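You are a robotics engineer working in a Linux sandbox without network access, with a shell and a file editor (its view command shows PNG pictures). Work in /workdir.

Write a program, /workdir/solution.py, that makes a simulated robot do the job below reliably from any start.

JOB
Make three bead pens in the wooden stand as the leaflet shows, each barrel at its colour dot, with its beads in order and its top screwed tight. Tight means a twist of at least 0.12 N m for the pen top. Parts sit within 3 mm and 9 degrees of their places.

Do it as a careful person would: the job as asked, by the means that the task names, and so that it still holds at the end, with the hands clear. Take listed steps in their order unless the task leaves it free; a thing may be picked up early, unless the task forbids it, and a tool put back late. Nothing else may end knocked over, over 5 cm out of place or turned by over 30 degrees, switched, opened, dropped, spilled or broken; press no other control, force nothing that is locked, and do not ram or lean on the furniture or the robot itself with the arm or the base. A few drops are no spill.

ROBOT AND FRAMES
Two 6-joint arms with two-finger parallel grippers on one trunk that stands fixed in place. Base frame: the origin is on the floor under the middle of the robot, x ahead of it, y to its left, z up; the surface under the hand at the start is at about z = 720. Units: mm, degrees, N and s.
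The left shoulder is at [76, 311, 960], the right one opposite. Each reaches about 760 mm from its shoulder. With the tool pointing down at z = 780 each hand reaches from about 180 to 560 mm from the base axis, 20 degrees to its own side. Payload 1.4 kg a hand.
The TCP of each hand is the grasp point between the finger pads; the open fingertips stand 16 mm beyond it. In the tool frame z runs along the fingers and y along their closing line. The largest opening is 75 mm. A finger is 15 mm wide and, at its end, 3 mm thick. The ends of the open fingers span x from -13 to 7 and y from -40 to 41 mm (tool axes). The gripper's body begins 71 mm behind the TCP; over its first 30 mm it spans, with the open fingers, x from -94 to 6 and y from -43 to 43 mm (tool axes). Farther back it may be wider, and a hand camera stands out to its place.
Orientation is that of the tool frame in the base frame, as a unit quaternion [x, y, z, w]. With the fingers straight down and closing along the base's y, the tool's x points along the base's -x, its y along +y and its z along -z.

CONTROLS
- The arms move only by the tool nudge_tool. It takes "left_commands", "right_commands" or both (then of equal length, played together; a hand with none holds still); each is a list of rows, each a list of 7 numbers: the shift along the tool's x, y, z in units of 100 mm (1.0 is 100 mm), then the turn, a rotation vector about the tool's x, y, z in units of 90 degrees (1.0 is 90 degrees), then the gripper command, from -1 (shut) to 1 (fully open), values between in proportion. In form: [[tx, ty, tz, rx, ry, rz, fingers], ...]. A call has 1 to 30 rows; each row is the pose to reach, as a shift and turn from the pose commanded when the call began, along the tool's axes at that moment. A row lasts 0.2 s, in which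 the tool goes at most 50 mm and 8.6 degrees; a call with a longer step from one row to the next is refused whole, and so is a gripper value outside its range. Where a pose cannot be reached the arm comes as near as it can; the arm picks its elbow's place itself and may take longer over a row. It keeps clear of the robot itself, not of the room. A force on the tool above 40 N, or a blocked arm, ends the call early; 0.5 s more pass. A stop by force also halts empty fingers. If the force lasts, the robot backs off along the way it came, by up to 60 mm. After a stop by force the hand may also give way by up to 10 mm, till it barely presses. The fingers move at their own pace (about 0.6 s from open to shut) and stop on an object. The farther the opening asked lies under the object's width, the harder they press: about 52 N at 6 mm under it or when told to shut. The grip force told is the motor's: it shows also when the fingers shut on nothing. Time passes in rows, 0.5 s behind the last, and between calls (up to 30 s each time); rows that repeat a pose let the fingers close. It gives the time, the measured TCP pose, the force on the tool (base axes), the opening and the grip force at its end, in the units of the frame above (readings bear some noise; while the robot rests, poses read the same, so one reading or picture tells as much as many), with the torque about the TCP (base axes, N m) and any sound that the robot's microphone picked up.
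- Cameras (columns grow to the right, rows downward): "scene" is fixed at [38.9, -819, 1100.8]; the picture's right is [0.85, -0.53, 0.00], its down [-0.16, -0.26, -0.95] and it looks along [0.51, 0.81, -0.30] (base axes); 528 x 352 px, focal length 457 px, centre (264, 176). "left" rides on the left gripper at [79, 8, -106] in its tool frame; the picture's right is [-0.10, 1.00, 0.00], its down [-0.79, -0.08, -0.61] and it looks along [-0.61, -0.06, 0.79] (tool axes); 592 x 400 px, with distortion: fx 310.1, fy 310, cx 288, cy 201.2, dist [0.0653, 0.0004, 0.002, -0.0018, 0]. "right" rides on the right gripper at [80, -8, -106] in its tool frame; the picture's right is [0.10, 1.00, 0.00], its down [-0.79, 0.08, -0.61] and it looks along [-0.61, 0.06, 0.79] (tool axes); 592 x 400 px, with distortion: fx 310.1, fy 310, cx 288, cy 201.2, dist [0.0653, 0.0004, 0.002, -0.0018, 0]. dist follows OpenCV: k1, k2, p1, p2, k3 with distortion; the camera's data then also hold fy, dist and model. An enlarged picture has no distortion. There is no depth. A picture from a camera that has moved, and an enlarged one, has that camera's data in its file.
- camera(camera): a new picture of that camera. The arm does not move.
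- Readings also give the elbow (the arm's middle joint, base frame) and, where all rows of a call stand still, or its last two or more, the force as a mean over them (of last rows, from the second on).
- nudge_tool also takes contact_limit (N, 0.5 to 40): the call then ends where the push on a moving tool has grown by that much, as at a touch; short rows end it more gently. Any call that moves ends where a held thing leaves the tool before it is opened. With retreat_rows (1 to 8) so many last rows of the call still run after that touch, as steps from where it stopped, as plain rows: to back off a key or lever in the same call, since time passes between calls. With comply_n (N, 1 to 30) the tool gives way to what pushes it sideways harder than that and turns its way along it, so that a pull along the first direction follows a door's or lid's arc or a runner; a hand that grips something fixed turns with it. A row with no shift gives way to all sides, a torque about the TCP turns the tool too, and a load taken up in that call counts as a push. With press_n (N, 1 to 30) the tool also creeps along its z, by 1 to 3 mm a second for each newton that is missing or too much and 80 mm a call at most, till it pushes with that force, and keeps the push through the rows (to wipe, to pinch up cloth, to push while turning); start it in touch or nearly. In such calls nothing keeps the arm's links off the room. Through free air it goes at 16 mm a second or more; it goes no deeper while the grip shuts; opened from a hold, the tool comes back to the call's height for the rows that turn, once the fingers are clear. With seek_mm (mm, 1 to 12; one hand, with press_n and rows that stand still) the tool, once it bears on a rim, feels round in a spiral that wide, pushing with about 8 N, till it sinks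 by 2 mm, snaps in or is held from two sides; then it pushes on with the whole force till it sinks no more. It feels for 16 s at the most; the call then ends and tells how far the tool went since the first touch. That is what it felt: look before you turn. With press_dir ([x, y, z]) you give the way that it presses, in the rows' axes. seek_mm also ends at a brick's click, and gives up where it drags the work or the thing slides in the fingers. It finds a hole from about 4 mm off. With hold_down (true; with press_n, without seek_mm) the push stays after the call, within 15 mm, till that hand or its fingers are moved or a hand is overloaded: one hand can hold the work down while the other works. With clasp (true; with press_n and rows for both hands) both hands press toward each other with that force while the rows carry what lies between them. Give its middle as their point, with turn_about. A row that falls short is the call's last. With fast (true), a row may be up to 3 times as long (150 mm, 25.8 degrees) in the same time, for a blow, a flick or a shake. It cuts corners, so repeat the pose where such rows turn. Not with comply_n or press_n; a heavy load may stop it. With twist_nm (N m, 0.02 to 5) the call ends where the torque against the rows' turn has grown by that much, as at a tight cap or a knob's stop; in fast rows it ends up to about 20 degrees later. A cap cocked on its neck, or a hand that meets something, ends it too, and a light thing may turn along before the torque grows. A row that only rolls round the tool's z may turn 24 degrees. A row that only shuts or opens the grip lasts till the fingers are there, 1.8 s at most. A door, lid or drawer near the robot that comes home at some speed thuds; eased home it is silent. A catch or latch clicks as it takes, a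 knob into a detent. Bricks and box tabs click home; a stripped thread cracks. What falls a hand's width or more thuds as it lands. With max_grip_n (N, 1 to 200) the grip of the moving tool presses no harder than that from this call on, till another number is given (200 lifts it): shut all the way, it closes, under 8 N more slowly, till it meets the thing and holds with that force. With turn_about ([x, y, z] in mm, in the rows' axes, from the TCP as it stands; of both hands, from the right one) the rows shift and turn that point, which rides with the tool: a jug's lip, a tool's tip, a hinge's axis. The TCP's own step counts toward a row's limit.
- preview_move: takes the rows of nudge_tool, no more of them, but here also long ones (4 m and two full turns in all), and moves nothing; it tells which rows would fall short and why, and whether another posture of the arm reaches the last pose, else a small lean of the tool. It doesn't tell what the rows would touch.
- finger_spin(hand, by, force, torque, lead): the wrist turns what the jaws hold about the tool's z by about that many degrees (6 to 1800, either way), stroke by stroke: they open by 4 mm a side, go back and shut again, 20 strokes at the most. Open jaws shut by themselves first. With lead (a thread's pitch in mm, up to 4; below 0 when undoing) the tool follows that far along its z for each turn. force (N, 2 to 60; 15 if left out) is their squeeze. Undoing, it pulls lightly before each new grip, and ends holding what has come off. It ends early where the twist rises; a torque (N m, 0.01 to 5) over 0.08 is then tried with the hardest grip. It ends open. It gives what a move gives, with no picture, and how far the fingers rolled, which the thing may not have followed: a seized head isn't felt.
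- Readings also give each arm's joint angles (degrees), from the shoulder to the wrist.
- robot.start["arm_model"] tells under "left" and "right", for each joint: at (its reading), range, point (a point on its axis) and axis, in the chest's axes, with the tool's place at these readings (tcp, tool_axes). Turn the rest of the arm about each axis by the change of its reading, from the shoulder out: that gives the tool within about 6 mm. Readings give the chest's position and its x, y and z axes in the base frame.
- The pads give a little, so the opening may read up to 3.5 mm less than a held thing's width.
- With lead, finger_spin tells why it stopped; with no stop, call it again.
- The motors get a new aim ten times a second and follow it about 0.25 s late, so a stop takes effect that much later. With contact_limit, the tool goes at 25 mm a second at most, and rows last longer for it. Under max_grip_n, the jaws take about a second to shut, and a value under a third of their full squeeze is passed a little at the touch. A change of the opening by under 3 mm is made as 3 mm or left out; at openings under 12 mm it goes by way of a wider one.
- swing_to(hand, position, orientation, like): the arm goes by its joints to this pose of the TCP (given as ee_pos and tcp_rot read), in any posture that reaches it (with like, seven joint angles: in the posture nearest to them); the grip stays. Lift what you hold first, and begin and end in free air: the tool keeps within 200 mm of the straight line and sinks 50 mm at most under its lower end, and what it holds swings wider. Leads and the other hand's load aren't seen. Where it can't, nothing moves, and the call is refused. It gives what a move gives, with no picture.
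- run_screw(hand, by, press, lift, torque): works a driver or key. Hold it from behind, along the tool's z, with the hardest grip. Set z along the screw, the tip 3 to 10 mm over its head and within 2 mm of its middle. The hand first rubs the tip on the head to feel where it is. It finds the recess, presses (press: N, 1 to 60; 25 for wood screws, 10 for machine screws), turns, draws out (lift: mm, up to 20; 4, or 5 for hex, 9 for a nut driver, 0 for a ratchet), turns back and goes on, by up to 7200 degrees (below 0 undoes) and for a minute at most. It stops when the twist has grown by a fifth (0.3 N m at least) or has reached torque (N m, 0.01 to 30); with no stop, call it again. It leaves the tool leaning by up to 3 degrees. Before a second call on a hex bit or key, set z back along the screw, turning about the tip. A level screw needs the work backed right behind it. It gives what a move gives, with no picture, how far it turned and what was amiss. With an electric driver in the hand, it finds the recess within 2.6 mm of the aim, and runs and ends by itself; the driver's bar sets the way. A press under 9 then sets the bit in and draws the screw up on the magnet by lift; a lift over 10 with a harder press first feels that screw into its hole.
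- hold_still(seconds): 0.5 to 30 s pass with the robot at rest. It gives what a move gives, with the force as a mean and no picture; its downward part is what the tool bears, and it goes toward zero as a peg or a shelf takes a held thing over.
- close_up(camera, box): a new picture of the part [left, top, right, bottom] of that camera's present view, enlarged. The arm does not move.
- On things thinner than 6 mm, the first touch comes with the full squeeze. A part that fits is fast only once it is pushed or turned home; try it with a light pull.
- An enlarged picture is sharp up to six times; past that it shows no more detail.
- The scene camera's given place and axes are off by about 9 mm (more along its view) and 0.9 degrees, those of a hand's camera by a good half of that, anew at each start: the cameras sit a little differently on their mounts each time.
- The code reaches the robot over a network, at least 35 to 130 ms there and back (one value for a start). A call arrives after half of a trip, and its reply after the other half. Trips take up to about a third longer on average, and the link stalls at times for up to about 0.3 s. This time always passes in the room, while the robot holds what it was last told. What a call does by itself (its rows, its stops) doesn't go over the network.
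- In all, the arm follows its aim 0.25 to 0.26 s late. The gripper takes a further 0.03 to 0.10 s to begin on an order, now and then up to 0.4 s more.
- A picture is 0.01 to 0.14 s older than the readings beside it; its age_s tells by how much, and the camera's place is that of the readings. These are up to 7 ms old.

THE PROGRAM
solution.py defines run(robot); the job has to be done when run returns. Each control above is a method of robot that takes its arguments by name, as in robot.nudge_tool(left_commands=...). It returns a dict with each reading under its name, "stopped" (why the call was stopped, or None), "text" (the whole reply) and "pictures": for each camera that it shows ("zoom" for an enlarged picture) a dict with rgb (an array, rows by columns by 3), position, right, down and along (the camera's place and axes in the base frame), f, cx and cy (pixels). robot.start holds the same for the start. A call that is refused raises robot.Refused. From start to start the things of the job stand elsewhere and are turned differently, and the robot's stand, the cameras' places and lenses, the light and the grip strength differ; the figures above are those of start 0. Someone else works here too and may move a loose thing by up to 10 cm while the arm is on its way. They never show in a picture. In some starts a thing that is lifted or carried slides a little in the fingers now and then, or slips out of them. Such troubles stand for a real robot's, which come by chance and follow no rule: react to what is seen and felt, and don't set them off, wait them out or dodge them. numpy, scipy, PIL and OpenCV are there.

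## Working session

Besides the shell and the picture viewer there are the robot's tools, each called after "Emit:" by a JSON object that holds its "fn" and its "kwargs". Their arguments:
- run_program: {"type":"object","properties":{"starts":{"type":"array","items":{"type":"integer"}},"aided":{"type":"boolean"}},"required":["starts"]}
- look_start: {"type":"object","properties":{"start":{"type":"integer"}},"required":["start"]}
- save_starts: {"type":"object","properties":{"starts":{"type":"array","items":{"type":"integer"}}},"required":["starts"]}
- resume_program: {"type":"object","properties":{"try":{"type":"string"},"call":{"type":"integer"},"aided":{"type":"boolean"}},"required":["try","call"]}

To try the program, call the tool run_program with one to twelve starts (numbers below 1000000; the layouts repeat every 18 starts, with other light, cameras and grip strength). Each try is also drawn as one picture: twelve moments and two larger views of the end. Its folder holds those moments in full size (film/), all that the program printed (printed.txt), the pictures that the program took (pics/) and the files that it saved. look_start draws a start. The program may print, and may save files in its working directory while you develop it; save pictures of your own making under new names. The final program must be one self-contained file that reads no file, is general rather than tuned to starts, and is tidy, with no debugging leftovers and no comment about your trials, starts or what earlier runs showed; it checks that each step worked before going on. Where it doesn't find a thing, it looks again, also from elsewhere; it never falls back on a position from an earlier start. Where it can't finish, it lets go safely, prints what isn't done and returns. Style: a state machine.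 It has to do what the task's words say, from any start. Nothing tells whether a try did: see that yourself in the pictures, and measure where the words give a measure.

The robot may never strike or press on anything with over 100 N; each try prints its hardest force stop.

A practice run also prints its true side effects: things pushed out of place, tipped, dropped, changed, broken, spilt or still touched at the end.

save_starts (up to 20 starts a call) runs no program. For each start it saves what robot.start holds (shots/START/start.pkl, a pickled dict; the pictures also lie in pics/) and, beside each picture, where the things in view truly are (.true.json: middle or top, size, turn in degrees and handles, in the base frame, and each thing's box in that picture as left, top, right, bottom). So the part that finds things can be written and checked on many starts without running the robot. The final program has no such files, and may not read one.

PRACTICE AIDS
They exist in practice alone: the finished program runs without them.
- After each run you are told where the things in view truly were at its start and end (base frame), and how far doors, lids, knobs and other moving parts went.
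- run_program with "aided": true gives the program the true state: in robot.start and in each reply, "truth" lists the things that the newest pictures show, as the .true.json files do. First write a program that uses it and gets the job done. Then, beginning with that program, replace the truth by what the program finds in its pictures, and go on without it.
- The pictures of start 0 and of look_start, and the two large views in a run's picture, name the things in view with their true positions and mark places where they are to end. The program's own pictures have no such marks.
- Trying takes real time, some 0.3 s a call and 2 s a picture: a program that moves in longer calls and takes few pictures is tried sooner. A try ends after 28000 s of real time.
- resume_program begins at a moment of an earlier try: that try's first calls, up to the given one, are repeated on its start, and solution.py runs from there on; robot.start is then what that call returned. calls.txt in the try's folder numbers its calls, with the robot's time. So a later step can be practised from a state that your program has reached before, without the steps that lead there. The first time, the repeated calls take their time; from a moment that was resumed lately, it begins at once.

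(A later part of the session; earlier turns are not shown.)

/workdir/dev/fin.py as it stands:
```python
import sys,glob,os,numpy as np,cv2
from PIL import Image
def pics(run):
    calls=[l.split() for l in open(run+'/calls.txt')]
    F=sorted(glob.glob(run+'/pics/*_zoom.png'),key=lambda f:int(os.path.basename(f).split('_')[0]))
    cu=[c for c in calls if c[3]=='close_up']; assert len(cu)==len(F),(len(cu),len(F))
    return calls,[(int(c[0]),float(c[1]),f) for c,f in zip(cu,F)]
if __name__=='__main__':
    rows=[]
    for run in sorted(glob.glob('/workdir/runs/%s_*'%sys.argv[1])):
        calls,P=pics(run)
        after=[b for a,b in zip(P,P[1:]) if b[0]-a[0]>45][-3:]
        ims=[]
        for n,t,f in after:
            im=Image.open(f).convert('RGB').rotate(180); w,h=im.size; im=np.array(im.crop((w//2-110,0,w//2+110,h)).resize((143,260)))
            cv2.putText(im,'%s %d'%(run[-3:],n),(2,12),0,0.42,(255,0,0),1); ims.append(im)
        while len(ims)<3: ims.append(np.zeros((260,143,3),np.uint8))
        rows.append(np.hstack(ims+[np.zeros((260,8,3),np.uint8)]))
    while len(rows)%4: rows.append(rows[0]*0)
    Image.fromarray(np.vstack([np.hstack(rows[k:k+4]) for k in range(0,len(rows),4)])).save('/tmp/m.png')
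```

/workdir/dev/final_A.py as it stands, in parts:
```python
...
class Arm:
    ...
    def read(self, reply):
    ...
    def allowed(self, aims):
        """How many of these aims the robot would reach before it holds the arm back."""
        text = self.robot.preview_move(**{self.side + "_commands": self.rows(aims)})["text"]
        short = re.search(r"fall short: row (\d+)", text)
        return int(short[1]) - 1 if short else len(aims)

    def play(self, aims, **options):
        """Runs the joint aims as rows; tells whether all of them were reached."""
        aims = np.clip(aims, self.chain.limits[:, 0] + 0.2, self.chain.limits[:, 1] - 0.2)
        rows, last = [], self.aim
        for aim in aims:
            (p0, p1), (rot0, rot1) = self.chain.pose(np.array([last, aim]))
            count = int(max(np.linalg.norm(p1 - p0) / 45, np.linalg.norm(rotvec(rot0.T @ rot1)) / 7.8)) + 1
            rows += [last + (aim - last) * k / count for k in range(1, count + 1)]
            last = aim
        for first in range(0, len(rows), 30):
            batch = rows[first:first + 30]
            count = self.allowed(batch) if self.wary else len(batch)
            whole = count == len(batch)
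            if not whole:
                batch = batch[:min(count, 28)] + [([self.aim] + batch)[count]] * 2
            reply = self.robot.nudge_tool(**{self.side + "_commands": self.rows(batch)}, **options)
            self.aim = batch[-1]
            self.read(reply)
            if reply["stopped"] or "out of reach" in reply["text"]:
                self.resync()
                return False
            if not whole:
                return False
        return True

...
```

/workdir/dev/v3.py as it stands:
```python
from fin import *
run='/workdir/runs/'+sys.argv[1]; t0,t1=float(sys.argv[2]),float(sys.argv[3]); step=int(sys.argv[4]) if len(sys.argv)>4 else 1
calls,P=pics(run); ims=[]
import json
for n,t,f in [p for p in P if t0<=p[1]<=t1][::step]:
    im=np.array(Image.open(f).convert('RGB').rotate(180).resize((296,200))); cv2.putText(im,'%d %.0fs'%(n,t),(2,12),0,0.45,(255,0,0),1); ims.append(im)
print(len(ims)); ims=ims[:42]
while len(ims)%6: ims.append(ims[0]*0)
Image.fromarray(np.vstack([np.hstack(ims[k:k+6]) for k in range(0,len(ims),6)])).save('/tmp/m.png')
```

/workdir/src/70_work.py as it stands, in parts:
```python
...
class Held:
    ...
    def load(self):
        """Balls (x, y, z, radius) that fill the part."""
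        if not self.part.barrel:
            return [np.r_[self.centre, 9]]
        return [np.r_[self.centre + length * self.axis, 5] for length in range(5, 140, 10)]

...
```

```bash
cd /workdir; cat > dev/nr.py <<'E'
import pickle,glob,re,sys,numpy as np
np.set_printoptions(precision=1,suppress=True,linewidth=200)
for d in sorted(glob.glob('/workdir/runs/%s_*'%sys.argv[1])):
    try: T=open(d+'/dbg.txt').read().split('\n')
    except: continue
    ns=[int(l.split()[0]) for l in T if 'no room to turn' in l]
    if not ns: continue
    C=pickle.load(open(d+'/log.pkl','rb'))['calls']
    for n in ns:
        print('==',d,n,[l for l in T if ' stance ' in l and int(l.split()[0])<n][-1])
        cs=[c for c in C if n-22<c['n']<=n and 'p' in c]
        for c in cs[-10:]:
            print(c['n'],c['stack'].split('<',1)[1][:28].ljust(28),c['p'],c['yt'],'aim-p',c['aimp']-c['p'],'F',c['force'],'q2 %.0f'%c['q'][2],c['stopped'] or '')
E
python3 dev/nr.py 04[12] | cut -c1-190
```

```text
== /workdir/runs/041_start110 1081 1020 stance left 20.00 15.00 90.00 0.00
1063 follow<pivot<stroke<tighten  [400.9  28.7 881.9] [11.6 14.9] aim-p [-0.3  3.3 -3.5] F [-5.1 -4.1 -1.2] q2 62 
1065 follow<pivot<stroke<tighten  [402.9  28.  884.6] [90.3 15. ] aim-p [ 2.   0.3 -6.2] F [-5.4 -3.6 -0.7] q2 60 
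1067 follow<pivot<stroke<tighten  [399.   29.8 883.8] [11.9 14.5] aim-p [ 2.1  2.5 -5.1] F [-4.8 -5.4 -0.2] q2 62 
1069 follow<pivot<stroke<tighten  [403.5  29.3 882.3] [89.8 15.1] aim-p [ 2.2 -0.4 -5. ] F [-5.8 -3.4 -1.1] q2 60 
1071 follow<pivot<stroke<tighten  [399.9  30.5 881.7] [12.1 14.5] aim-p [ 1.8  1.6 -3. ] F [-3.2 -4.   0.4] q2 62 
1073 follow<pivot<stroke<tighten  [403.8  28.9 884.4] [89.9 14.9] aim-p [ 1.5 -0.5 -5.4] F [-4.9 -3.9 -0.6] q2 60 
1075 follow<pivot<stroke<tighten  [399.8  30.4 883.8] [12.  14.8] aim-p [ 1.7  1.4 -4.8] F [-3.5 -4.8 -0.8] q2 62 
1077 follow<pivot<stroke<tighten  [399.3  31.  879.4] [30.6 14.6] aim-p [ 1.7 -0.3  8.5] F [4.1 5.9 1.3] q2 63 
1079 trim<settle<stroke<tighten   [401.2  29.7 881.9] [28.7 15.1] aim-p [2.3 0.2 1.5] F [1.  0.1 0.6] q2 63 
1081 trim<settle<stroke<tighten   [400.5  29.9 882.6] [27.7 15.1] aim-p [2.6 0.4 1.6] F [2.4 2.6 0.9] q2 64 
== /workdir/runs/041_start111 2153 2123 stance left 20.00 0.00 60.00 -30.00
2135 follow<pivot<find_top<tighte [357.  -54.3 904.2] [-29.7  -0.2] aim-p [ 7.4 -3.7  8.2] F [3.7 3.1 0.4] q2 81 
2136 look<find_top<tighten<screw  [357.2 -54.3 905.1] [-29.7  -0.1] aim-p [ 7.2 -3.7  7.3] F [3.4 2.7 0. ] q2 81 
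2139 follow<pivot<find_top<tighte [360.8 -54.5 909.3] [4.2 0.4] aim-p [ 3.  -0.  -5.9] F [-4.5 -3.7 -0.7] q2 74 
2140 look<find_top<tighten<screw  [360.6 -54.6 909.4] [4.2 0.4] aim-p [ 3.2  0.  -5.9] F [-3.3 -3.4 -0.8] q2 74 
2143 follow<pivot<find_top<tighte [360.3 -54.7 907.7] [14.4  0.2] aim-p [ 3.4  0.2 -4.2] F [-4.4 -3.4 -0.5] q2 72 
2144 look<find_top<tighten<screw  [360.3 -54.6 907.7] [14.5  0.2] aim-p [ 3.4  0.2 -4.3] F [-3.9 -3.8 -0.9] q2 72 
2147 follow<go<hover<tighten      [360.4 -54.5 907.8] [14.6  0.2] aim-p [ 3.3  0.1 -4.3] F [-3.9 -3.3 -0.2] q2 72 
2149 trim<settle<hover<tighten    [360.6 -54.3 907.8] [14.6  0.2] aim-p [ 3.2 -0.1 -4.3] F [-4.2 -3.4 -1.3] q2 72 
2151 follow<pivot<stroke<tighten  [360.5 -54.3 907.8] [14.6  0.2] aim-p [ 3.2 -0.1 -4.3] F [-3.  -3.8 -0.8] q2 72 
2153 trim<settle<stroke<tighten   [360.6 -54.2 907.8] [14.6  0.3] aim-p [ 3.2 -0.2 -4.3] F [-3.5 -3.3 -0.3] q2 72 
== /workdir/runs/041_start117 1662 1548 stance right 100.00 40.00 -40.00 -100.00
1645 follow<pivot<stroke<tighten  [505.9  37.7 885.1] [-100.2   39.5] aim-p [-6.1  1.9 -6.5] F [-5.7  0.9  0.2] q2 54 
1647 follow<pivot<stroke<tighten  [497.4  35.4 883.8] [-40.   39.7] aim-p [-0.3 -1.5  8.6] F [ 4.8 -1.6 -0.1] q2 94 
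1649 trim<settle<stroke<tighten   [497.5  36.6 882.5] [-39.6  39.5] aim-p [-0.8 -0.3  3.9] F [ 0.4  0.4 -1.1] q2 94 
1651 follow<pivot<stroke<tighten  [506.4  39.8 882.5] [-100.2   39.5] aim-p [-5.4  0.9 -3.2] F [-6.5  0.8  0. ] q2 53 
1653 follow<pivot<stroke<tighten  [499.7  35.7 883.4] [-40.3  40. ] aim-p [ 0.  -0.5 10.5] F [ 5.  -1.3  0.4] q2 93 
1655 follow<pivot<stroke<tighten  [505.6  37.9 883.2] [-100.    39.9] aim-p [-5.2  2.6 -3.5] F [-6.4  2.   0.2] q2 54 
1657 follow<pivot<stroke<tighten  [499.9  38.9 883.9] [-39.8  39.9] aim-p [-0.5 -2.   9.9] F [ 4.5 -2.7 -0.9] q2 94 
1659 follow<pivot<stroke<tighten  [505.9  39.7 883.4] [-100.    39.8] aim-p [-5.9  0.7 -3.6] F [-5.2  0.8  0.1] q2 55 
1661 follow<pivot<stroke<tighten  [506.5  39.5 884.1] [-100.1   39.8] aim-p [-7.9 -4.   9.1] F [2.1 0.1 0.6] q2 54 
1662 play<follow<pivot<stroke     [506.5  39.5 884.1] [-100.1   39.8] aim-p [-2.   0.5  2.4] F [ 1.8 -1.2  0.1] q2 55 
== /workdir/runs/041_start117 1801 1681 stance right 90.00 45.00 -40.00 -100.00
1784 follow<pivot<stroke<tighten  [505.5  41.6 881.7] [-99.9  44.7] aim-p [-4.9  0.2 -3.1] F [-5.   0.6  0.4] q2 58 
1786 follow<pivot<stroke<tighten  [498.7  40.1 880.7] [-40.   44.6] aim-p [-0.1 -3.5 11.2] F [ 3.  -0.7 -1.5] q2 101 
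1788 follow<pivot<stroke<tighten  [506.3  41.6 880.9] [-100.2   44.5] aim-p [-6.1 -0.4 -2. ] F [-5.3  1.   0. ] q2 57 
1790 follow<pivot<stroke<tighten  [498.3  38.1 884.3] [-40.1  45. ] aim-p [-0.2 -2.7  8.9] F [ 4.3 -1.3 -0.2] q2 101 
1792 trim<settle<stroke<tighten   [497.4  39.6 883.1] [-39.8  44.5] aim-p [-1.1 -3.6  3.6] F [-0.4 -0.5  0.6] q2 101 
1794 follow<pivot<stroke<tighten  [505.4  42.9 882.5] [-99.4  44.8] aim-p [-5.5 -2.1 -3.4] F [-5.5  1.3  0.1] q2 58 
1796 follow<pivot<stroke<tighten  [499.9  38.6 881.1] [-55.1  45. ] aim-p [-0.3 -1.6  9.9] F [ 4.2 -2.5 -0.5] q2 97 
1798 follow<pivot<stroke<tighten  [504.8  41.1 880.8] [-100.    44.9] aim-p [-5.3 -1.  -1.9] F [-4.5  0.3  0.3] q2 59 
1800 follow<pivot<stroke<tighten  [505.4  40.9 881.5] [-100.1   44.9] aim-p [-5.9 -2.5  9.4] F [ 2.5 -1.   1. ] q2 59 
1801 play<follow<pivot<stroke     [503.4  41.7 881.7] [-100.1   44.8] aim-p [-0.1 -1.5  2.2] F [-5.   1.1 -0.2] q2 59 
== /workdir/runs/041_start117 2309 2262 stance right 50.00 35.00 -50.00 -90.00
2292 follow<pivot<stroke<tighten  [502.1  47.8 880. ] [-49.8  34.6] aim-p [-0.3 -3.7 12.1] F [ 4.4 -1.8 -1.3] q2 85 
2294 trim<settle<stroke<tighten   [502.4  45.3 882.2] [-50.1  35.2] aim-p [-2.  -3.9  5. ] F [ 3.  -0.6  0.3] q2 85 
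2296 follow<pivot<stroke<tighten  [504.9  45.  884.9] [-90.1  35.1] aim-p [ 1.1  1.4 -5.7] F [-6.6  1.4 -0.1] q2 62 
2298 follow<pivot<stroke<tighten  [500.9  45.8 884.3] [-49.9  34.6] aim-p [ 0.4 -2.7 10.3] F [ 4.5 -1.9  0.4] q2 85 
2300 follow<pivot<stroke<tighten  [503.9  45.9 883.6] [-90.3  35. ] aim-p [ 2.1  1.1 -5. ] F [-6.3  1.5 -0.3] q2 63 
2302 follow<pivot<stroke<tighten  [502.7  45.9 884. ] [-49.9  35.1] aim-p [-0.6 -2.7 10.3] F [ 4.2 -1.3 -0.8] q2 85 
2304 follow<pivot<stroke<tighten  [507.4  49.3 882.7] [-89.4  34.9] aim-p [-1.4 -2.2 -4.1] F [-4.7  2.1  0.4] q2 63 
2306 follow<pivot<stroke<tighten  [508.6  49.5 884.4] [-89.7  35.1] aim-p [-7.9 -6.9  9.7] F [-0.2 -0.1 -0.1] q2 63 stopped in row 1 (right hand): the held thing left the tool; the commanded
2307 play<follow<pivot<stroke     [508.1  49.7 884.1] [-89.7  35.1] aim-p [ 1.1 -0.9  2.7] F [-3.9  2.2 -0.5] q2 63 
2309 trim<settle<stroke<tighten   [503.9  48.3 883.6] [-91.4  35.7] aim-p [ 0.2 -1.8  3. ] F [-0.6  0.6 -0.8] q2 63 
== /workdir/runs/041_start119 1739 1692 stance right 30.00 0.00 50.00 0.00
1722 follow<pivot<stroke<tighten  [368.7  59.9 881.8] [50.  0.] aim-p [4.6 1.5 8.4] F [ 3.1 -1.7 -0.3] q2 90 
1724 follow<pivot<stroke<tighten  [371.8  59.4 883.7] [0.  0.3] aim-p [-0.5 -1.1 -3. ] F [-4.4  3.6 -0.2] q2 78 
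1726 follow<pivot<stroke<tighten  [367.7  58.1 881.6] [49.6 -0. ] aim-p [5.8 3.  8.9] F [ 1.8 -1.7  0.2] q2 89 
1728 trim<settle<stroke<tighten   [368.7  59.1 881.1] [49.7  0.5] aim-p [4.4 2.7 5.1] F [ 2.5 -1.4 -0.5] q2 90 
1730 follow<pivot<stroke<tighten  [370.7  60.1 882.7] [0.2 0.2] aim-p [-0.5 -2.6 -2. ] F [-5.   3.2 -1.4] q2 78 
1732 follow<pivot<stroke<tighten  [370.   60.2 882.2] [44.6  0.1] aim-p [5.7 3.3 8.6] F [ 3.6 -2.4 -0.3] q2 88 
1734 follow<pivot<stroke<tighten  [371.4  58.5 881.9] [2. 0.] aim-p [-0.6 -0.  -1.3] F [-4.7  2.8  0.3] q2 78 
1736 follow<pivot<stroke<tighten  [371.6  58.  881.9] [2.2 0. ] aim-p [3.5 5.2 9.5] F [ 1.5 -1.   0.6] q2 78 
1737 play<follow<pivot<stroke     [371.8  57.8 883.6] [2.2 0. ] aim-p [ 1.5 -0.2  2. ] F [-2.   1.4 -0.6] q2 78 
1739 trim<settle<stroke<tighten   [368.7  60.3 883.5] [-0.2 -1.2] aim-p [ 3.5 -0.   2.1] F [-2.6  1.4 -1.2] q2 77 
== /workdir/runs/041_start122 1660 1472 stance left 10.00 5.00 50.00 -20.00
1643 trim<settle<stroke<tighten   [ 467.7 -118.   881.4] [49.9  4.5] aim-p [1.7 5.5 6.6] F [ 1.2  0.5 -0.5] q2 56 
1645 follow<pivot<stroke<tighten  [ 468.5 -117.6  881.2] [-19.5   4.9] aim-p [ 3.6  2.2 10.1] F [5.7 2.2 0.4] q2 59 
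1647 follow<pivot<stroke<tighten  [ 472.1 -116.9  882.1] [49.7  5.5] aim-p [-4.2  3.3 10.2] F [6.1 3.6 1.3] q2 56 
1649 trim<settle<stroke<tighten   [ 470.1 -117.8  881.9] [49.7  5. ] aim-p [-2.   3.9  5.9] F [ 1.6  0.4 -0.1] q2 56 
1651 follow<pivot<stroke<tighten  [ 470.1 -118.   882. ] [-19.3   5.6] aim-p [1.  1.8 9.9] F [7.1 2.5 0.5] q2 59 
1653 follow<pivot<stroke<tighten  [ 471.1 -117.4  888.3] [24.8  5.7] aim-p [-1.9  4.3 -7.2] F [-5.5 -2.9 -1. ] q2 55 
1655 trim<settle<stroke<tighten   [ 468.7 -118.3  882.4] [24.8  4.8] aim-p [ 0.1  4.7 -2.5] F [-4.5 -2.5 -0.7] q2 55 
1657 follow<pivot<stroke<tighten  [ 469.  -117.7  882.6] [-18.9   5. ] aim-p [2.7 1.8 9.2] F [6.2 1.3 1.2] q2 58 
1659 follow<pivot<stroke<tighten  [ 469.1 -118.   882.6] [-19.   5.] aim-p [ 3.3  6.1 -3.4] F [ 0.6 -0.2  0.6] q2 58 
1660 play<follow<pivot<stroke     [ 469.3 -118.   882.7] [-19.   5.] aim-p [0.9 3.6 3.6] F [-0.4 -0.3  0.2] q2 58 
== /workdir/runs/041_start122 1733 1680 stance left -0.00 5.00 40.00 -40.00
1716 trim<settle<stroke<tighten   [ 467.9 -119.4  881.2] [39.7  4.4] aim-p [-2.1  2.5 -1. ] F [2.  0.5 1.4] q2 56 
1718 follow<pivot<stroke<tighten  [ 466.6 -117.7  880. ] [-39.9   4.7] aim-p [ 3.1 -2.8  9.7] F [ 2.7  1.7 -0.4] q2 63 
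1720 follow<pivot<stroke<tighten  [ 466.8 -119.6  881.7] [39.7  4.5] aim-p [ -8.1   1.9 -10.7] F [-0.5  0.3  1.2] q2 56 
1722 follow<pivot<stroke<tighten  [ 467.5 -115.   878.8] [-39.6   4.8] aim-p [ 2.1 -5.6 11. ] F [5.1 2.9 0. ] q2 63 
1724 follow<pivot<stroke<tighten  [ 467.1 -119.1  884.5] [5. 5.] aim-p [-1.   4.7 -5.6] F [-4.9 -2.1 -1.3] q2 57 
1726 trim<settle<stroke<tighten   [ 467.9 -120.2  884.7] [4.9 5.1] aim-p [-1.   3.5 -1.2] F [-3.3 -2.  -0.2] q2 57 
1728 trim<settle<stroke<tighten   [ 467.5 -119.3  882.7] [5.  4.9] aim-p [-0.   1.7  0.6] F [-0.9 -0.1  0. ] q2 57 
1730 follow<pivot<stroke<tighten  [ 467.9 -118.5  882.2] [-38.2   5.8] aim-p [ 2.3 -2.8  8.7] F [3.9 2.  0.7] q2 63 
1732 follow<pivot<stroke<tighten  [ 468.  -118.7  882.1] [-38.2   5.8] aim-p [-2.2  4.2 -4.9] F [-0.7 -0.2 -0.2] q2 63 
1733 play<follow<pivot<stroke     [ 468.  -118.7  882.1] [-38.2   5.8] aim-p [0.5 0.2 2.2] F [ 1.4  0.4 -0.4] q2 63 
== /workdir/runs/041_start123 1370 1327 stance right 30.00 40.00 0.00 -80.00
1352 trim<settle<hover<tighten    [560.8  58.3 882.7] [-39.8  40.3] aim-p [-0.5 -0.9 -0.6] F [ 3.5 -1.   1.1] q2 78 
1354 follow<pivot<stroke<tighten  [559.5  55.8 885.3] [-0.  40.3] aim-p [-1.8 -3.6 -8. ] F [-4.5  3.5 -0.3] q2 74 
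1356 follow<pivot<stroke<tighten  [563.2  58.7 884.1] [-79.9  39.7] aim-p [-1.3  0.6 -6.8] F [-6.3  2.5 -2.4] q2 49 
1358 follow<pivot<stroke<tighten  [556.6  68.5 880.9] [ 1.2 39.2] aim-p [  0.3 -16.6  -4.4] F [-5.9  5.5  0.2] q2 74 
1360 trim<settle<stroke<tighten   [556.2  67.5 882.3] [ 1. 39.] aim-p [  1.6 -22.4  -0.5] F [0.2 2.5 1.7] q2 74 
1362 trim<settle<stroke<tighten   [556.1  67.  882.2] [ 1.  38.9] aim-p [  1.8 -24.9   0.1] F [-1.   3.9  0.2] q2 74 
1364 trim<settle<stroke<tighten   [556.1  66.7 882.2] [ 0.9 38.9] aim-p [  1.9 -27.8   0.7] F [-1.3  3.2 -0.1] q2 74 
1366 trim<settle<stroke<tighten   [556.2  66.2 882.3] [ 0.8 38.9] aim-p [  1.7 -30.7   1.3] F [1.3 1.6 2.1] q2 74 
1368 trim<settle<stroke<tighten   [556.8  65.6 882.5] [ 0.6 39. ] aim-p [  1.2 -33.4   1.7] F [1.  2.3 1.9] q2 74 
1370 trim<settle<stroke<tighten   [557.   65.1 882.5] [ 0.6 39.1] aim-p [  1.2 -36.    2.5] F [1.9 2.4 1.8] q2 74 
== /workdir/runs/041_start123 1728 1388 stance left -30.00 55.00 80.00 50.00
1710 trim<settle<stroke<tighten   [574.6  50.5 875. ] [79.7 54.9] aim-p [ 0.3 -1.9 -6.4] F [1.  0.1 0.7] q2 48 
1712 trim<settle<stroke<tighten   [575.2  49.8 874.5] [79.5 54.7] aim-p [ 1.8 -0.2 -3.7] F [2.6 0.8 1.5] q2 48 
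1714 follow<pivot<stroke<tighten  [570.6  52.4 875.8] [50.2 55.1] aim-p [ 3.4 -0.  -1.2] F [ 0.4 -0.1  5.5] q2 74 
1716 follow<pivot<stroke<tighten  [576.1  51.1 883.1] [79.4 55.1] aim-p [ -2.1  -0.9 -13.5] F [-4.9 -0.7  0.3] q2 47 
1718 trim<settle<stroke<tighten   [573.7  49.6 872.3] [79.5 54.2] aim-p [ 3.1 -0.4 -1.8] F [-0.8 -0.3  0.2] q2 47 
1720 trim<settle<stroke<tighten   [573.8  50.  872.1] [79.6 54.4] aim-p [ 3.1 -0.4 -1.5] F [2.1 0.9 1. ] q2 47 
1722 trim<settle<stroke<tighten   [573.3  49.7 872.2] [79.6 54.3] aim-p [ 2.6 -0.6 -2.4] F [-1.7 -0.4  0.8] q2 47 
1724 trim<settle<stroke<tighten   [574.3  49.7 872.4] [79.5 54.4] aim-p [ 1.9 -0.4 -3.6] F [-3.1 -1.8 -0.2] q2 47 
1726 trim<settle<stroke<tighten   [573.1  49.3 871.8] [79.6 54.3] aim-p [ 3.  0. -3.] F [2.2 1.9 1.3] q2 47 
1728 trim<settle<stroke<tighten   [573.2  49.6 871.3] [79.6 54.5] aim-p [ 2.8 -0.2 -1.3] F [4.1 1.3 0.1] q2 47 
== /workdir/runs/041_start124 1759 1478 stance right 70.00 55.00 -40.00 -70.00
1741 trim<settle<stroke<tighten   [ 495.2 -172.   876.9] [-39.9  53.6] aim-p [ 1.4 -0.9  9.9] F [-2.4  1.   0. ] q2 62 
1743 trim<settle<stroke<tighten   [ 495.8 -172.7  880.3] [-39.9  54. ] aim-p [1.2 0.  7.7] F [ 0.9 -2.3 -0.8] q2 62 
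1745 follow<pivot<stroke<tighten  [ 499.9 -172.8  880.3] [-70.1  55.1] aim-p [ 0.2  4.7 -3. ] F [-2.5  1.   0.5] q2 58 
1747 follow<pivot<stroke<tighten  [ 494.6 -170.6  874.2] [-40.1  54.3] aim-p [-1.8 -2.8 -0.3] F [-3.3  4.6 -0.4] q2 64 
1749 trim<settle<stroke<tighten   [ 495.7 -175.2  888.7] [-40.7  56. ] aim-p [ 0.6 -0.9 -3.8] F [-1.6  3.1  0.6] q2 64 
1751 trim<settle<stroke<tighten   [ 496.7 -172.8  887.3] [-40.1  55.8] aim-p [-0.8 -0.4 -6.8] F [-3.3  4.6 -0.2] q2 64 
1753 trim<settle<stroke<tighten   [ 495.7 -174.   886.7] [-40.5  55.8] aim-p [-1.1 -0.3 -9.6] F [-0.9  2.   0.5] q2 64 
1755 trim<settle<stroke<tighten   [ 496.6 -173.8  887.1] [-40.3  56. ] aim-p [ -2.1  -0.3 -12.5] F [-2.3  2.8  1.1] q2 64 
1757 trim<settle<stroke<tighten   [ 494.7 -170.8  868.2] [-40.1  54.1] aim-p [ 0.1 -3.4 11.8] F [-2.2  2.2 -1.2] q2 64 
1759 trim<settle<stroke<tighten   [ 495.3 -173.1  871.9] [-40.4  54.6] aim-p [ 0.5 -2.9 19.7] F [ 3.2 -2.9 -1.6] q2 64 
== /workdir/runs/042_start126 2055 1950 stance left 10.00 10.00 50.00 -30.00
2037 follow<pivot<stroke<tighten  [ 518.3 -116.3  887. ] [-29.8  10.4] aim-p [ 2.6 -3.7 -5.9] F [-3.5 -1.2  1.1] q2 37 
2039 follow<pivot<stroke<tighten  [ 519.  -118.1  884.9] [50.   9.4] aim-p [-3.   5.5 12. ] F [ 4.1  1.9 -0.3] q2 35 
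2041 follow<pivot<stroke<tighten  [ 516.5 -115.1  883.6] [-29.7   9.4] aim-p [ 6.  -3.8 -2.6] F [-0.5  0.6  0.4] q2 35 
2043 follow<pivot<stroke<tighten  [ 520.8 -117.3  882.4] [49.8  9.7] aim-p [-3.   5.  14.3] F [ 4.   1.  -0.2] q2 36 
2045 trim<settle<stroke<tighten   [ 520.2 -117.6  883. ] [49.9  9.6] aim-p [0.1 3.4 6.7] F [-1.5 -0.3 -0.9] q2 36 
2047 trim<settle<stroke<tighten   [ 525.4 -115.2  897.4] [49.9 11.3] aim-p [-4.8  1.2 -7.4] F [-3.5 -2.9 -0.2] q2 33 
2049 trim<settle<stroke<tighten   [ 515.4 -119.3  875.4] [49.9  7.4] aim-p [-1.1  2.5  1.5] F [-2.  -0.6 -0.7] q2 33 
2051 trim<settle<stroke<tighten   [ 516.3 -119.   874.3] [49.9  7.6] aim-p [ 2.2  3.5 15.2] F [6.7 3.3 0.4] q2 34 
2053 trim<settle<stroke<tighten   [ 522.3 -116.5  883.5] [49.9  9.4] aim-p [ 0.6  2.7 14.3] F [6.8 3.1 0.1] q2 32 
2055 trim<settle<stroke<tighten   [ 521.6 -116.6  890.6] [50.   9.9] aim-p [-1.7  1.4  1.9] F [-2.9 -2.2 -1. ] q2 33 
== /workdir/runs/042_start129 1005  968 stance left 20.00 0.00 60.00 -30.00
987 look<find_top<tighten<screw  [359.8 -53.6 904.4] [-29.9  -0.2] aim-p [-3.8 -2.7  8. ] F [4.9 3.1 0.9] q2 81 
990 follow<pivot<find_top<tighte [362.1 -55.6 907.6] [-16.2   0.1] aim-p [-1.8  3.9 -1.5] F [-3.6 -2.8 -0.6] q2 77 
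991 look<find_top<tighten<screw  [362.1 -55.6 907.6] [-16.2   0.2] aim-p [-1.8  3.9 -1.5] F [-4.6 -3.6 -2. ] q2 77 
994 follow<pivot<find_top<tighte [362.1 -55.6 907.6] [-16.1   0.2] aim-p [-1.8  3.8 -1.5] F [-4.3 -2.4 -0.5] q2 77 
995 look<find_top<tighten<screw  [362.1 -55.3 907.7] [-16.1   0.2] aim-p [-1.9  3.5 -1.6] F [-3.2 -3.1 -0.9] q2 77 
998 follow<go<hover<tighten      [362.1 -55.3 907.7] [-16.1   0.2] aim-p [-1.8  3.5 -1.6] F [-4.8 -3.  -1.1] q2 77 
1000 trim<settle<hover<tighten    [362.1 -55.2 907.7] [-16.1   0.2] aim-p [-1.8  3.5 -1.6] F [-3.6 -2.6 -0.8] q2 77 
1002 follow<pivot<stroke<tighten  [362.1 -55.2 907.8] [-16.1   0.2] aim-p [0.1 1.9 1.6] F [-2.  -1.1 -1.8] q2 77 
1004 trim<settle<stroke<tighten   [362.5 -54.9 905.4] [-16.1   0.3] aim-p [ -5.5   3.  -20.3] F [0.8 0.4 0.4] q2 78 
1005 play<trim<settle<stroke      [362.3 -55.1 905.2] [-16.1   0.3] aim-p [0.6 1.2 2.5] F [-1.5 -0.6 -1.4] q2 78 
```

```bash
cd /workdir; f(){ echo "== $1 $2"; awk -v t=$2 '$2>t-45 && $2<=t+1' runs/045_start$1/calls.txt | cut -c1-110 | tr '\n' ';' | sed 's/preview_move/pv/g; s/nudge_tool/N/g; s/close_up/PIC/g'; echo; }; f 140 1872; f 143 1671; f 143 2128; f 144 2266; f 147 2548; f 141 1908; f 141 2010; f 141 2262; f 141 2375; f 141 2752; diff <(sed -n '/def stroke/,/def leave_pen/p' dev/src_042/70_work.py) <(sed -n '/def stroke/,/def leave_pen/p' src/70_work.py)
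```

```text
== 140 1872
1293 1828.1 s N;1294 1828.1 s pv;1295 1829.3 s N;1296 1829.3 s pv;1297 1831.5 s N;1298 1831.5 s pv;1299 1833.7 s N;1300 1833.7 s pv;1301 1834.9 s N;1302 1834.9 s pv;1303 1837.2 s N;1304 1837.2 s pv;1305 1839.3 s N;1306 1839.4 s pv;1307 1840.5 s N;1308 1840.6 s pv;1309 1841.7 s N;1310 1841.8 s pv;1311 1843.9 s N;1312 1844.0 s pv;1313 1846.1 s N;1314 1846.2 s pv;1315 1847.3 s N;1316 1847.4 s pv;1317 1849.5 s N;1318 1849.6 s pv;1319 1851.7 s N;1320 1851.8 s pv;1321 1852.9 s N;1322 1853.0 s pv;1323 1855.1 s N;1324 1855.2 s pv;1325 1857.3 s N;1326 1857.3 s pv;1327 1859.5 s N;1328 1859.5 s pv;1329 1861.7 s N;1330 1861.7 s pv;1331 1863.9 s N;1332 1863.9 s pv;1333 1866.1 s N;1334 1866.1 s pv;1335 1868.1 s N;1336 1868.1 s pv;1337 1870.1 s N;1338 1870.1 s pv;1339 1871.9 s N;1340 1871.9 s pv;
== 143 1671
1073 1629.4 s N;1074 1629.5 s pv;1075 1633.6 s N;1076 1633.6 s pv;1077 1634.8 s N;1078 1634.9 s pv;1079 1636.7 s N;1080 1636.8 s pv;1081 1637.9 s N;1082 1638.0 s pv;1083 1639.8 s N;1084 1639.9 s pv;1085 1641.0 s N;1086 1641.1 s pv;1087 1645.1 s N;1088 1645.2 s pv;1089 1647.6 s N;1090 1647.6 s pv;1091 1649.4 s N;1092 1649.5 s pv;1093 1651.3 s N;1094 1651.3 s pv;1095 1653.5 s N;1096 1653.6 s pv;1097 1655.8 s N;1098 1655.9 s pv;1099 1658.0 s N;1100 1658.1 s pv;1101 1660.3 s N;1102 1660.4 s pv;1103 1662.5 s N;1104 1662.6 s pv;1105 1664.8 s N;1106 1664.9 s pv;1107 1667.1 s N;1108 1667.2 s pv;1109 1669.3 s N;1110 1669.4 s pv;1111 1671.0 s N;1112 1671.1 s pv;
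== 143 2128
1346 2083.5 s N;1347 2083.6 s pv;1348 2088.0 s N;1349 2088.1 s pv;1350 2092.2 s N;1351 2092.3 s pv;1352 2096.7 s N;1353 2096.8 s pv;1354 2100.9 s N;1355 2101.0 s pv;1356 2105.4 s N;1357 2105.5 s pv;1358 2109.7 s N;1359 2109.8 s pv;1360 2114.2 s N;1361 2114.2 s pv;1362 2118.4 s N;1363 2118.5 s pv;1364 2119.8 s N;1365 2119.8 s pv;1366 2121.6 s N;1367 2121.7 s pv;1368 2123.1 s N;1369 2123.2 s pv;1370 2124.9 s N;1371 2125.0 s pv;1372 2126.2 s N;1373 2126.3 s pv;1374 2128.0 s N;1375 2128.1 s pv;
== 144 2266
1504 2224.1 s N;1505 2224.2 s pv;1506 2228.2 s N;1507 2228.4 s pv;1508 2230.2 s N;1509 2230.4 s pv;1510 2231.7 s N;1511 2231.8 s pv;1512 2233.1 s N;1513 2233.2 s pv;1514 2237.5 s N;1515 2237.6 s pv;1516 2241.7 s N;1517 2241.8 s pv;1518 2243.7 s N;1519 2243.8 s pv;1520 2248.0 s N;1521 2248.2 s pv;1522 2252.2 s N;1523 2252.4 s pv;1524 2253.7 s N;1525 2253.9 s pv;1526 2255.1 s N;1527 2255.3 s pv;1528 2256.5 s N;1529 2256.7 s pv;1530 2260.7 s N;1531 2260.9 s pv;1532 2263.9 s N;1533 2264.1 s pv;1534 2265.7 s N;1535 2265.9 s pv;
== 147 2548
1560 2514.3 s N;1561 2516.0 s N;1562 2517.1 s hold_still;1563 2517.2 s PIC;1564 2523.1 s N;1565 2524.2 s hold_still;1566 2524.2 s PIC;1567 2526.9 s N;1568 2528.1 s N;1569 2534.9 s N;1570 2536.3 s N;1571 2536.3 s pv;1572 2537.5 s N;1573 2538.5 s hold_still;1574 2538.6 s PIC;1575 2538.7 s pv;1576 2539.7 s N;1577 2540.7 s hold_still;1578 2540.8 s PIC;1579 2540.9 s pv;1580 2541.8 s N;1581 2542.9 s hold_still;1582 2542.9 s PIC;1583 2543.0 s pv;1584 2544.8 s N;1585 2544.8 s pv;1586 2546.0 s N;1587 2546.1 s pv;1588 2548.1 s N;1589 2548.1 s pv;
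== 141 1908
1320 1864.9 s N;1321 1866.0 s hold_still;1322 1866.0 s PIC;1323 1866.1 s pv;1324 1868.2 s N;1325 1869.3 s hold_still;1326 1869.3 s PIC;1327 1869.4 s pv;1328 1870.9 s N;1329 1871.0 s pv;1330 1872.7 s N;1331 1872.8 s pv;1332 1874.5 s N;1333 1874.5 s pv;1334 1876.3 s N;1335 1876.3 s pv;1336 1878.1 s N;1337 1878.1 s pv;1338 1879.9 s N;1339 1879.9 s pv;1340 1881.7 s N;1341 1881.7 s pv;1342 1883.4 s N;1343 1883.5 s pv;1344 1885.2 s N;1345 1885.3 s pv;1346 1886.4 s N;1347 1886.5 s pv;1348 1887.6 s N;1349 1887.6 s pv;1350 1888.8 s N;1351 1888.8 s pv;1352 1890.0 s N;1353 1890.0 s pv;1354 1891.2 s N;1355 1891.2 s pv;1356 1892.3 s N;1357 1892.4 s pv;1358 1894.9 s N;1359 1895.0 s pv;1360 1896.7 s N;1361 1896.8 s pv;1362 1898.5 s N;1363 1898.6 s pv;1364 1899.7 s N;1365 1899.8 s pv;1366 1903.3 s N;1367 1903.3 s pv;1368 1906.9 s N;1369 1906.9 s pv;1370 1907.7 s N;1371 1907.8 s pv;1372 1908.9 s N;1373 1909.0 s pv;
== 141 2010
1397 1965.2 s N;1398 1966.9 s N;1399 1968.7 s N;1400 1969.8 s N;1401 1971.0 s N;1402 1972.1 s N;1403 1973.3 s N;1404 1974.6 s N;1405 1977.2 s N;1406 1977.2 s pv;1407 1978.4 s N;1408 1979.4 s hold_still;1409 1979.5 s PIC;1410 1979.5 s pv;1411 1982.2 s N;1412 1983.3 s hold_still;1413 1983.3 s PIC;1414 1983.4 s pv;1415 1985.5 s N;1416 1986.6 s hold_still;1417 1986.6 s PIC;1418 1986.7 s pv;1419 1988.2 s N;1420 1988.3 s pv;1421 1990.0 s N;1422 1990.1 s pv;1423 1992.4 s N;1424 1992.5 s pv;1425 1995.8 s N;1426 1995.9 s pv;1427 1999.0 s N;1428 1999.0 s pv;1429 2000.8 s N;1430 2000.8 s pv;1431 2002.6 s N;1432 2002.6 s pv;1433 2004.4 s N;1434 2004.4 s pv;1435 2006.2 s N;1436 2006.2 s pv;1437 2008.0 s N;1438 2008.0 s pv;1439 2009.7 s N;1440 2009.8 s pv;1441 2010.9 s N;1442 2011.0 s pv;
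== 141 2262
1552 2218.5 s N;1553 2220.3 s N;1554 2222.0 s N;1555 2223.2 s N;1556 2225.9 s N;1557 2226.0 s pv;1558 2227.1 s N;1559 2228.2 s hold_still;1560 2228.2 s PIC;1561 2228.3 s pv;1562 2231.0 s N;1563 2232.1 s hold_still;1564 2232.1 s PIC;1565 2232.2 s pv;1566 2234.3 s N;1567 2235.4 s hold_still;1568 2235.4 s PIC;1569 2235.5 s pv;1570 2237.2 s N;1571 2237.3 s pv;1572 2239.0 s N;1573 2239.1 s pv;1574 2240.8 s N;1575 2240.9 s pv;1576 2242.6 s N;1577 2242.7 s pv;1578 2245.0 s N;1579 2245.0 s pv;1580 2246.8 s N;1581 2246.8 s pv;1582 2250.0 s N;1583 2250.0 s pv;1584 2253.2 s N;1585 2253.2 s pv;1586 2255.3 s N;1587 2255.4 s pv;1588 2257.1 s N;1589 2257.2 s pv;1590 2258.9 s N;1591 2259.0 s pv;1592 2260.7 s N;1593 2260.8 s pv;1594 2262.3 s N;1595 2262.4 s pv;
== 141 2375
1627 2332.2 s N;1628 2332.3 s pv;1629 2333.4 s N;1630 2334.5 s hold_still;1631 2334.5 s PIC;1632 2334.6 s pv;1633 2337.1 s N;1634 2338.2 s hold_still;1635 2338.2 s PIC;1636 2338.3 s pv;1637 2340.0 s N;1638 2341.1 s hold_still;1639 2341.1 s PIC;1640 2341.2 s pv;1641 2342.7 s N;1642 2342.8 s pv;1643 2343.9 s N;1644 2344.0 s pv;1645 2346.1 s N;1646 2346.2 s pv;1647 2347.9 s N;1648 2347.9 s pv;1649 2350.9 s N;1650 2350.9 s pv;1651 2354.3 s N;1652 2354.3 s pv;1653 2356.1 s N;1654 2356.1 s pv;1655 2357.9 s N;1656 2357.9 s pv;1657 2360.9 s N;1658 2360.9 s pv;1659 2364.1 s N;1660 2364.1 s pv;1661 2365.8 s N;1662 2365.9 s pv;1663 2367.6 s N;1664 2367.7 s pv;1665 2369.4 s N;1666 2369.5 s pv;1667 2371.2 s N;1668 2371.3 s pv;1669 2373.0 s N;1670 2373.0 s pv;1671 2374.8 s N;1672 2374.8 s pv;1673 2376.0 s N;1674 2376.0 s pv;
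== 141 2752
1872 2710.8 s N;1873 2710.9 s pv;1874 2712.0 s N;1875 2713.1 s hold_still;1876 2713.1 s PIC;1877 2713.2 s pv;1878 2715.8 s N;1879 2716.8 s hold_still;1880 2716.8 s PIC;1881 2716.9 s pv;1882 2718.9 s N;1883 2719.9 s hold_still;1884 2719.9 s PIC;1885 2720.0 s pv;1886 2721.8 s N;1887 2721.8 s pv;1888 2722.9 s N;1889 2723.0 s pv;1890 2724.1 s N;1891 2724.2 s pv;1892 2725.3 s N;1893 2725.4 s pv;1894 2726.5 s N;1895 2726.6 s pv;1896 2727.7 s N;1897 2727.8 s pv;1898 2728.9 s N;1899 2728.9 s pv;1900 2730.1 s N;1901 2730.1 s pv;1902 2731.3 s N;1903 2731.3 s pv;1904 2732.5 s N;1905 2732.5 s pv;1906 2733.6 s N;1907 2733.7 s pv;1908 2735.8 s N;1909 2735.9 s pv;1910 2738.8 s N;1911 2738.9 s pv;1912 2741.8 s N;1913 2741.9 s pv;1914 2743.6 s N;1915 2743.7 s pv;1916 2745.4 s N;1917 2745.5 s pv;1918 2747.2 s N;1919 2747.3 s pv;1920 2749.0 s N;1921 2749.1 s pv;1922 2750.8 s N;1923 2750.8 s pv;1924 2752.0 s N;1925 2752.0 s pv;
10d9
<         was = arm.locate(stance.point) - centre
12,15c11,12
<         dbg('stroke', was, arm.locate(stance.point) - centre, '%.0f M %.2f w %.1f' % (wrap(start - arm.yaw), arm.twist(centre), arm.width), arm.force, stance.first, stance.last, [l[:80] for l in arm.reply['text'].split('\n') if not l.startswith(('left','right','chest','time'))])
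<         result = wrap(start - arm.yaw), arm.twist(centre)
<         STATE(arm)
<         return result
---
>         dbg('stroke', arm.locate(stance.point) - centre, '%.0f M %.2f w %.1f' % (wrap(start - arm.yaw), arm.twist(centre), arm.width), arm.force, stance.first, stance.last, [l[:80] for l in arm.reply['text'].split('\n') if not l.startswith(('left','right','chest','time'))])
>         return wrap(start - arm.yaw), arm.twist(centre)
32,33c29,30
<             pen.turned += max(turned, 10)
<             pen.excess = max(pen.excess + np.clip(twist - idle - TIGHT, -0.03, 0.05), 0)
---
>             pen.turned, pen.twist = pen.turned + max(turned, 10), twist - idle
>             pen.excess = max(pen.excess + np.clip(pen.twist - TIGHT, -0.03, 0.05), 0)
```

```bash
cd /workdir/dev; python3 v3.py 045_start141 1780 2900
```

```text
77
```

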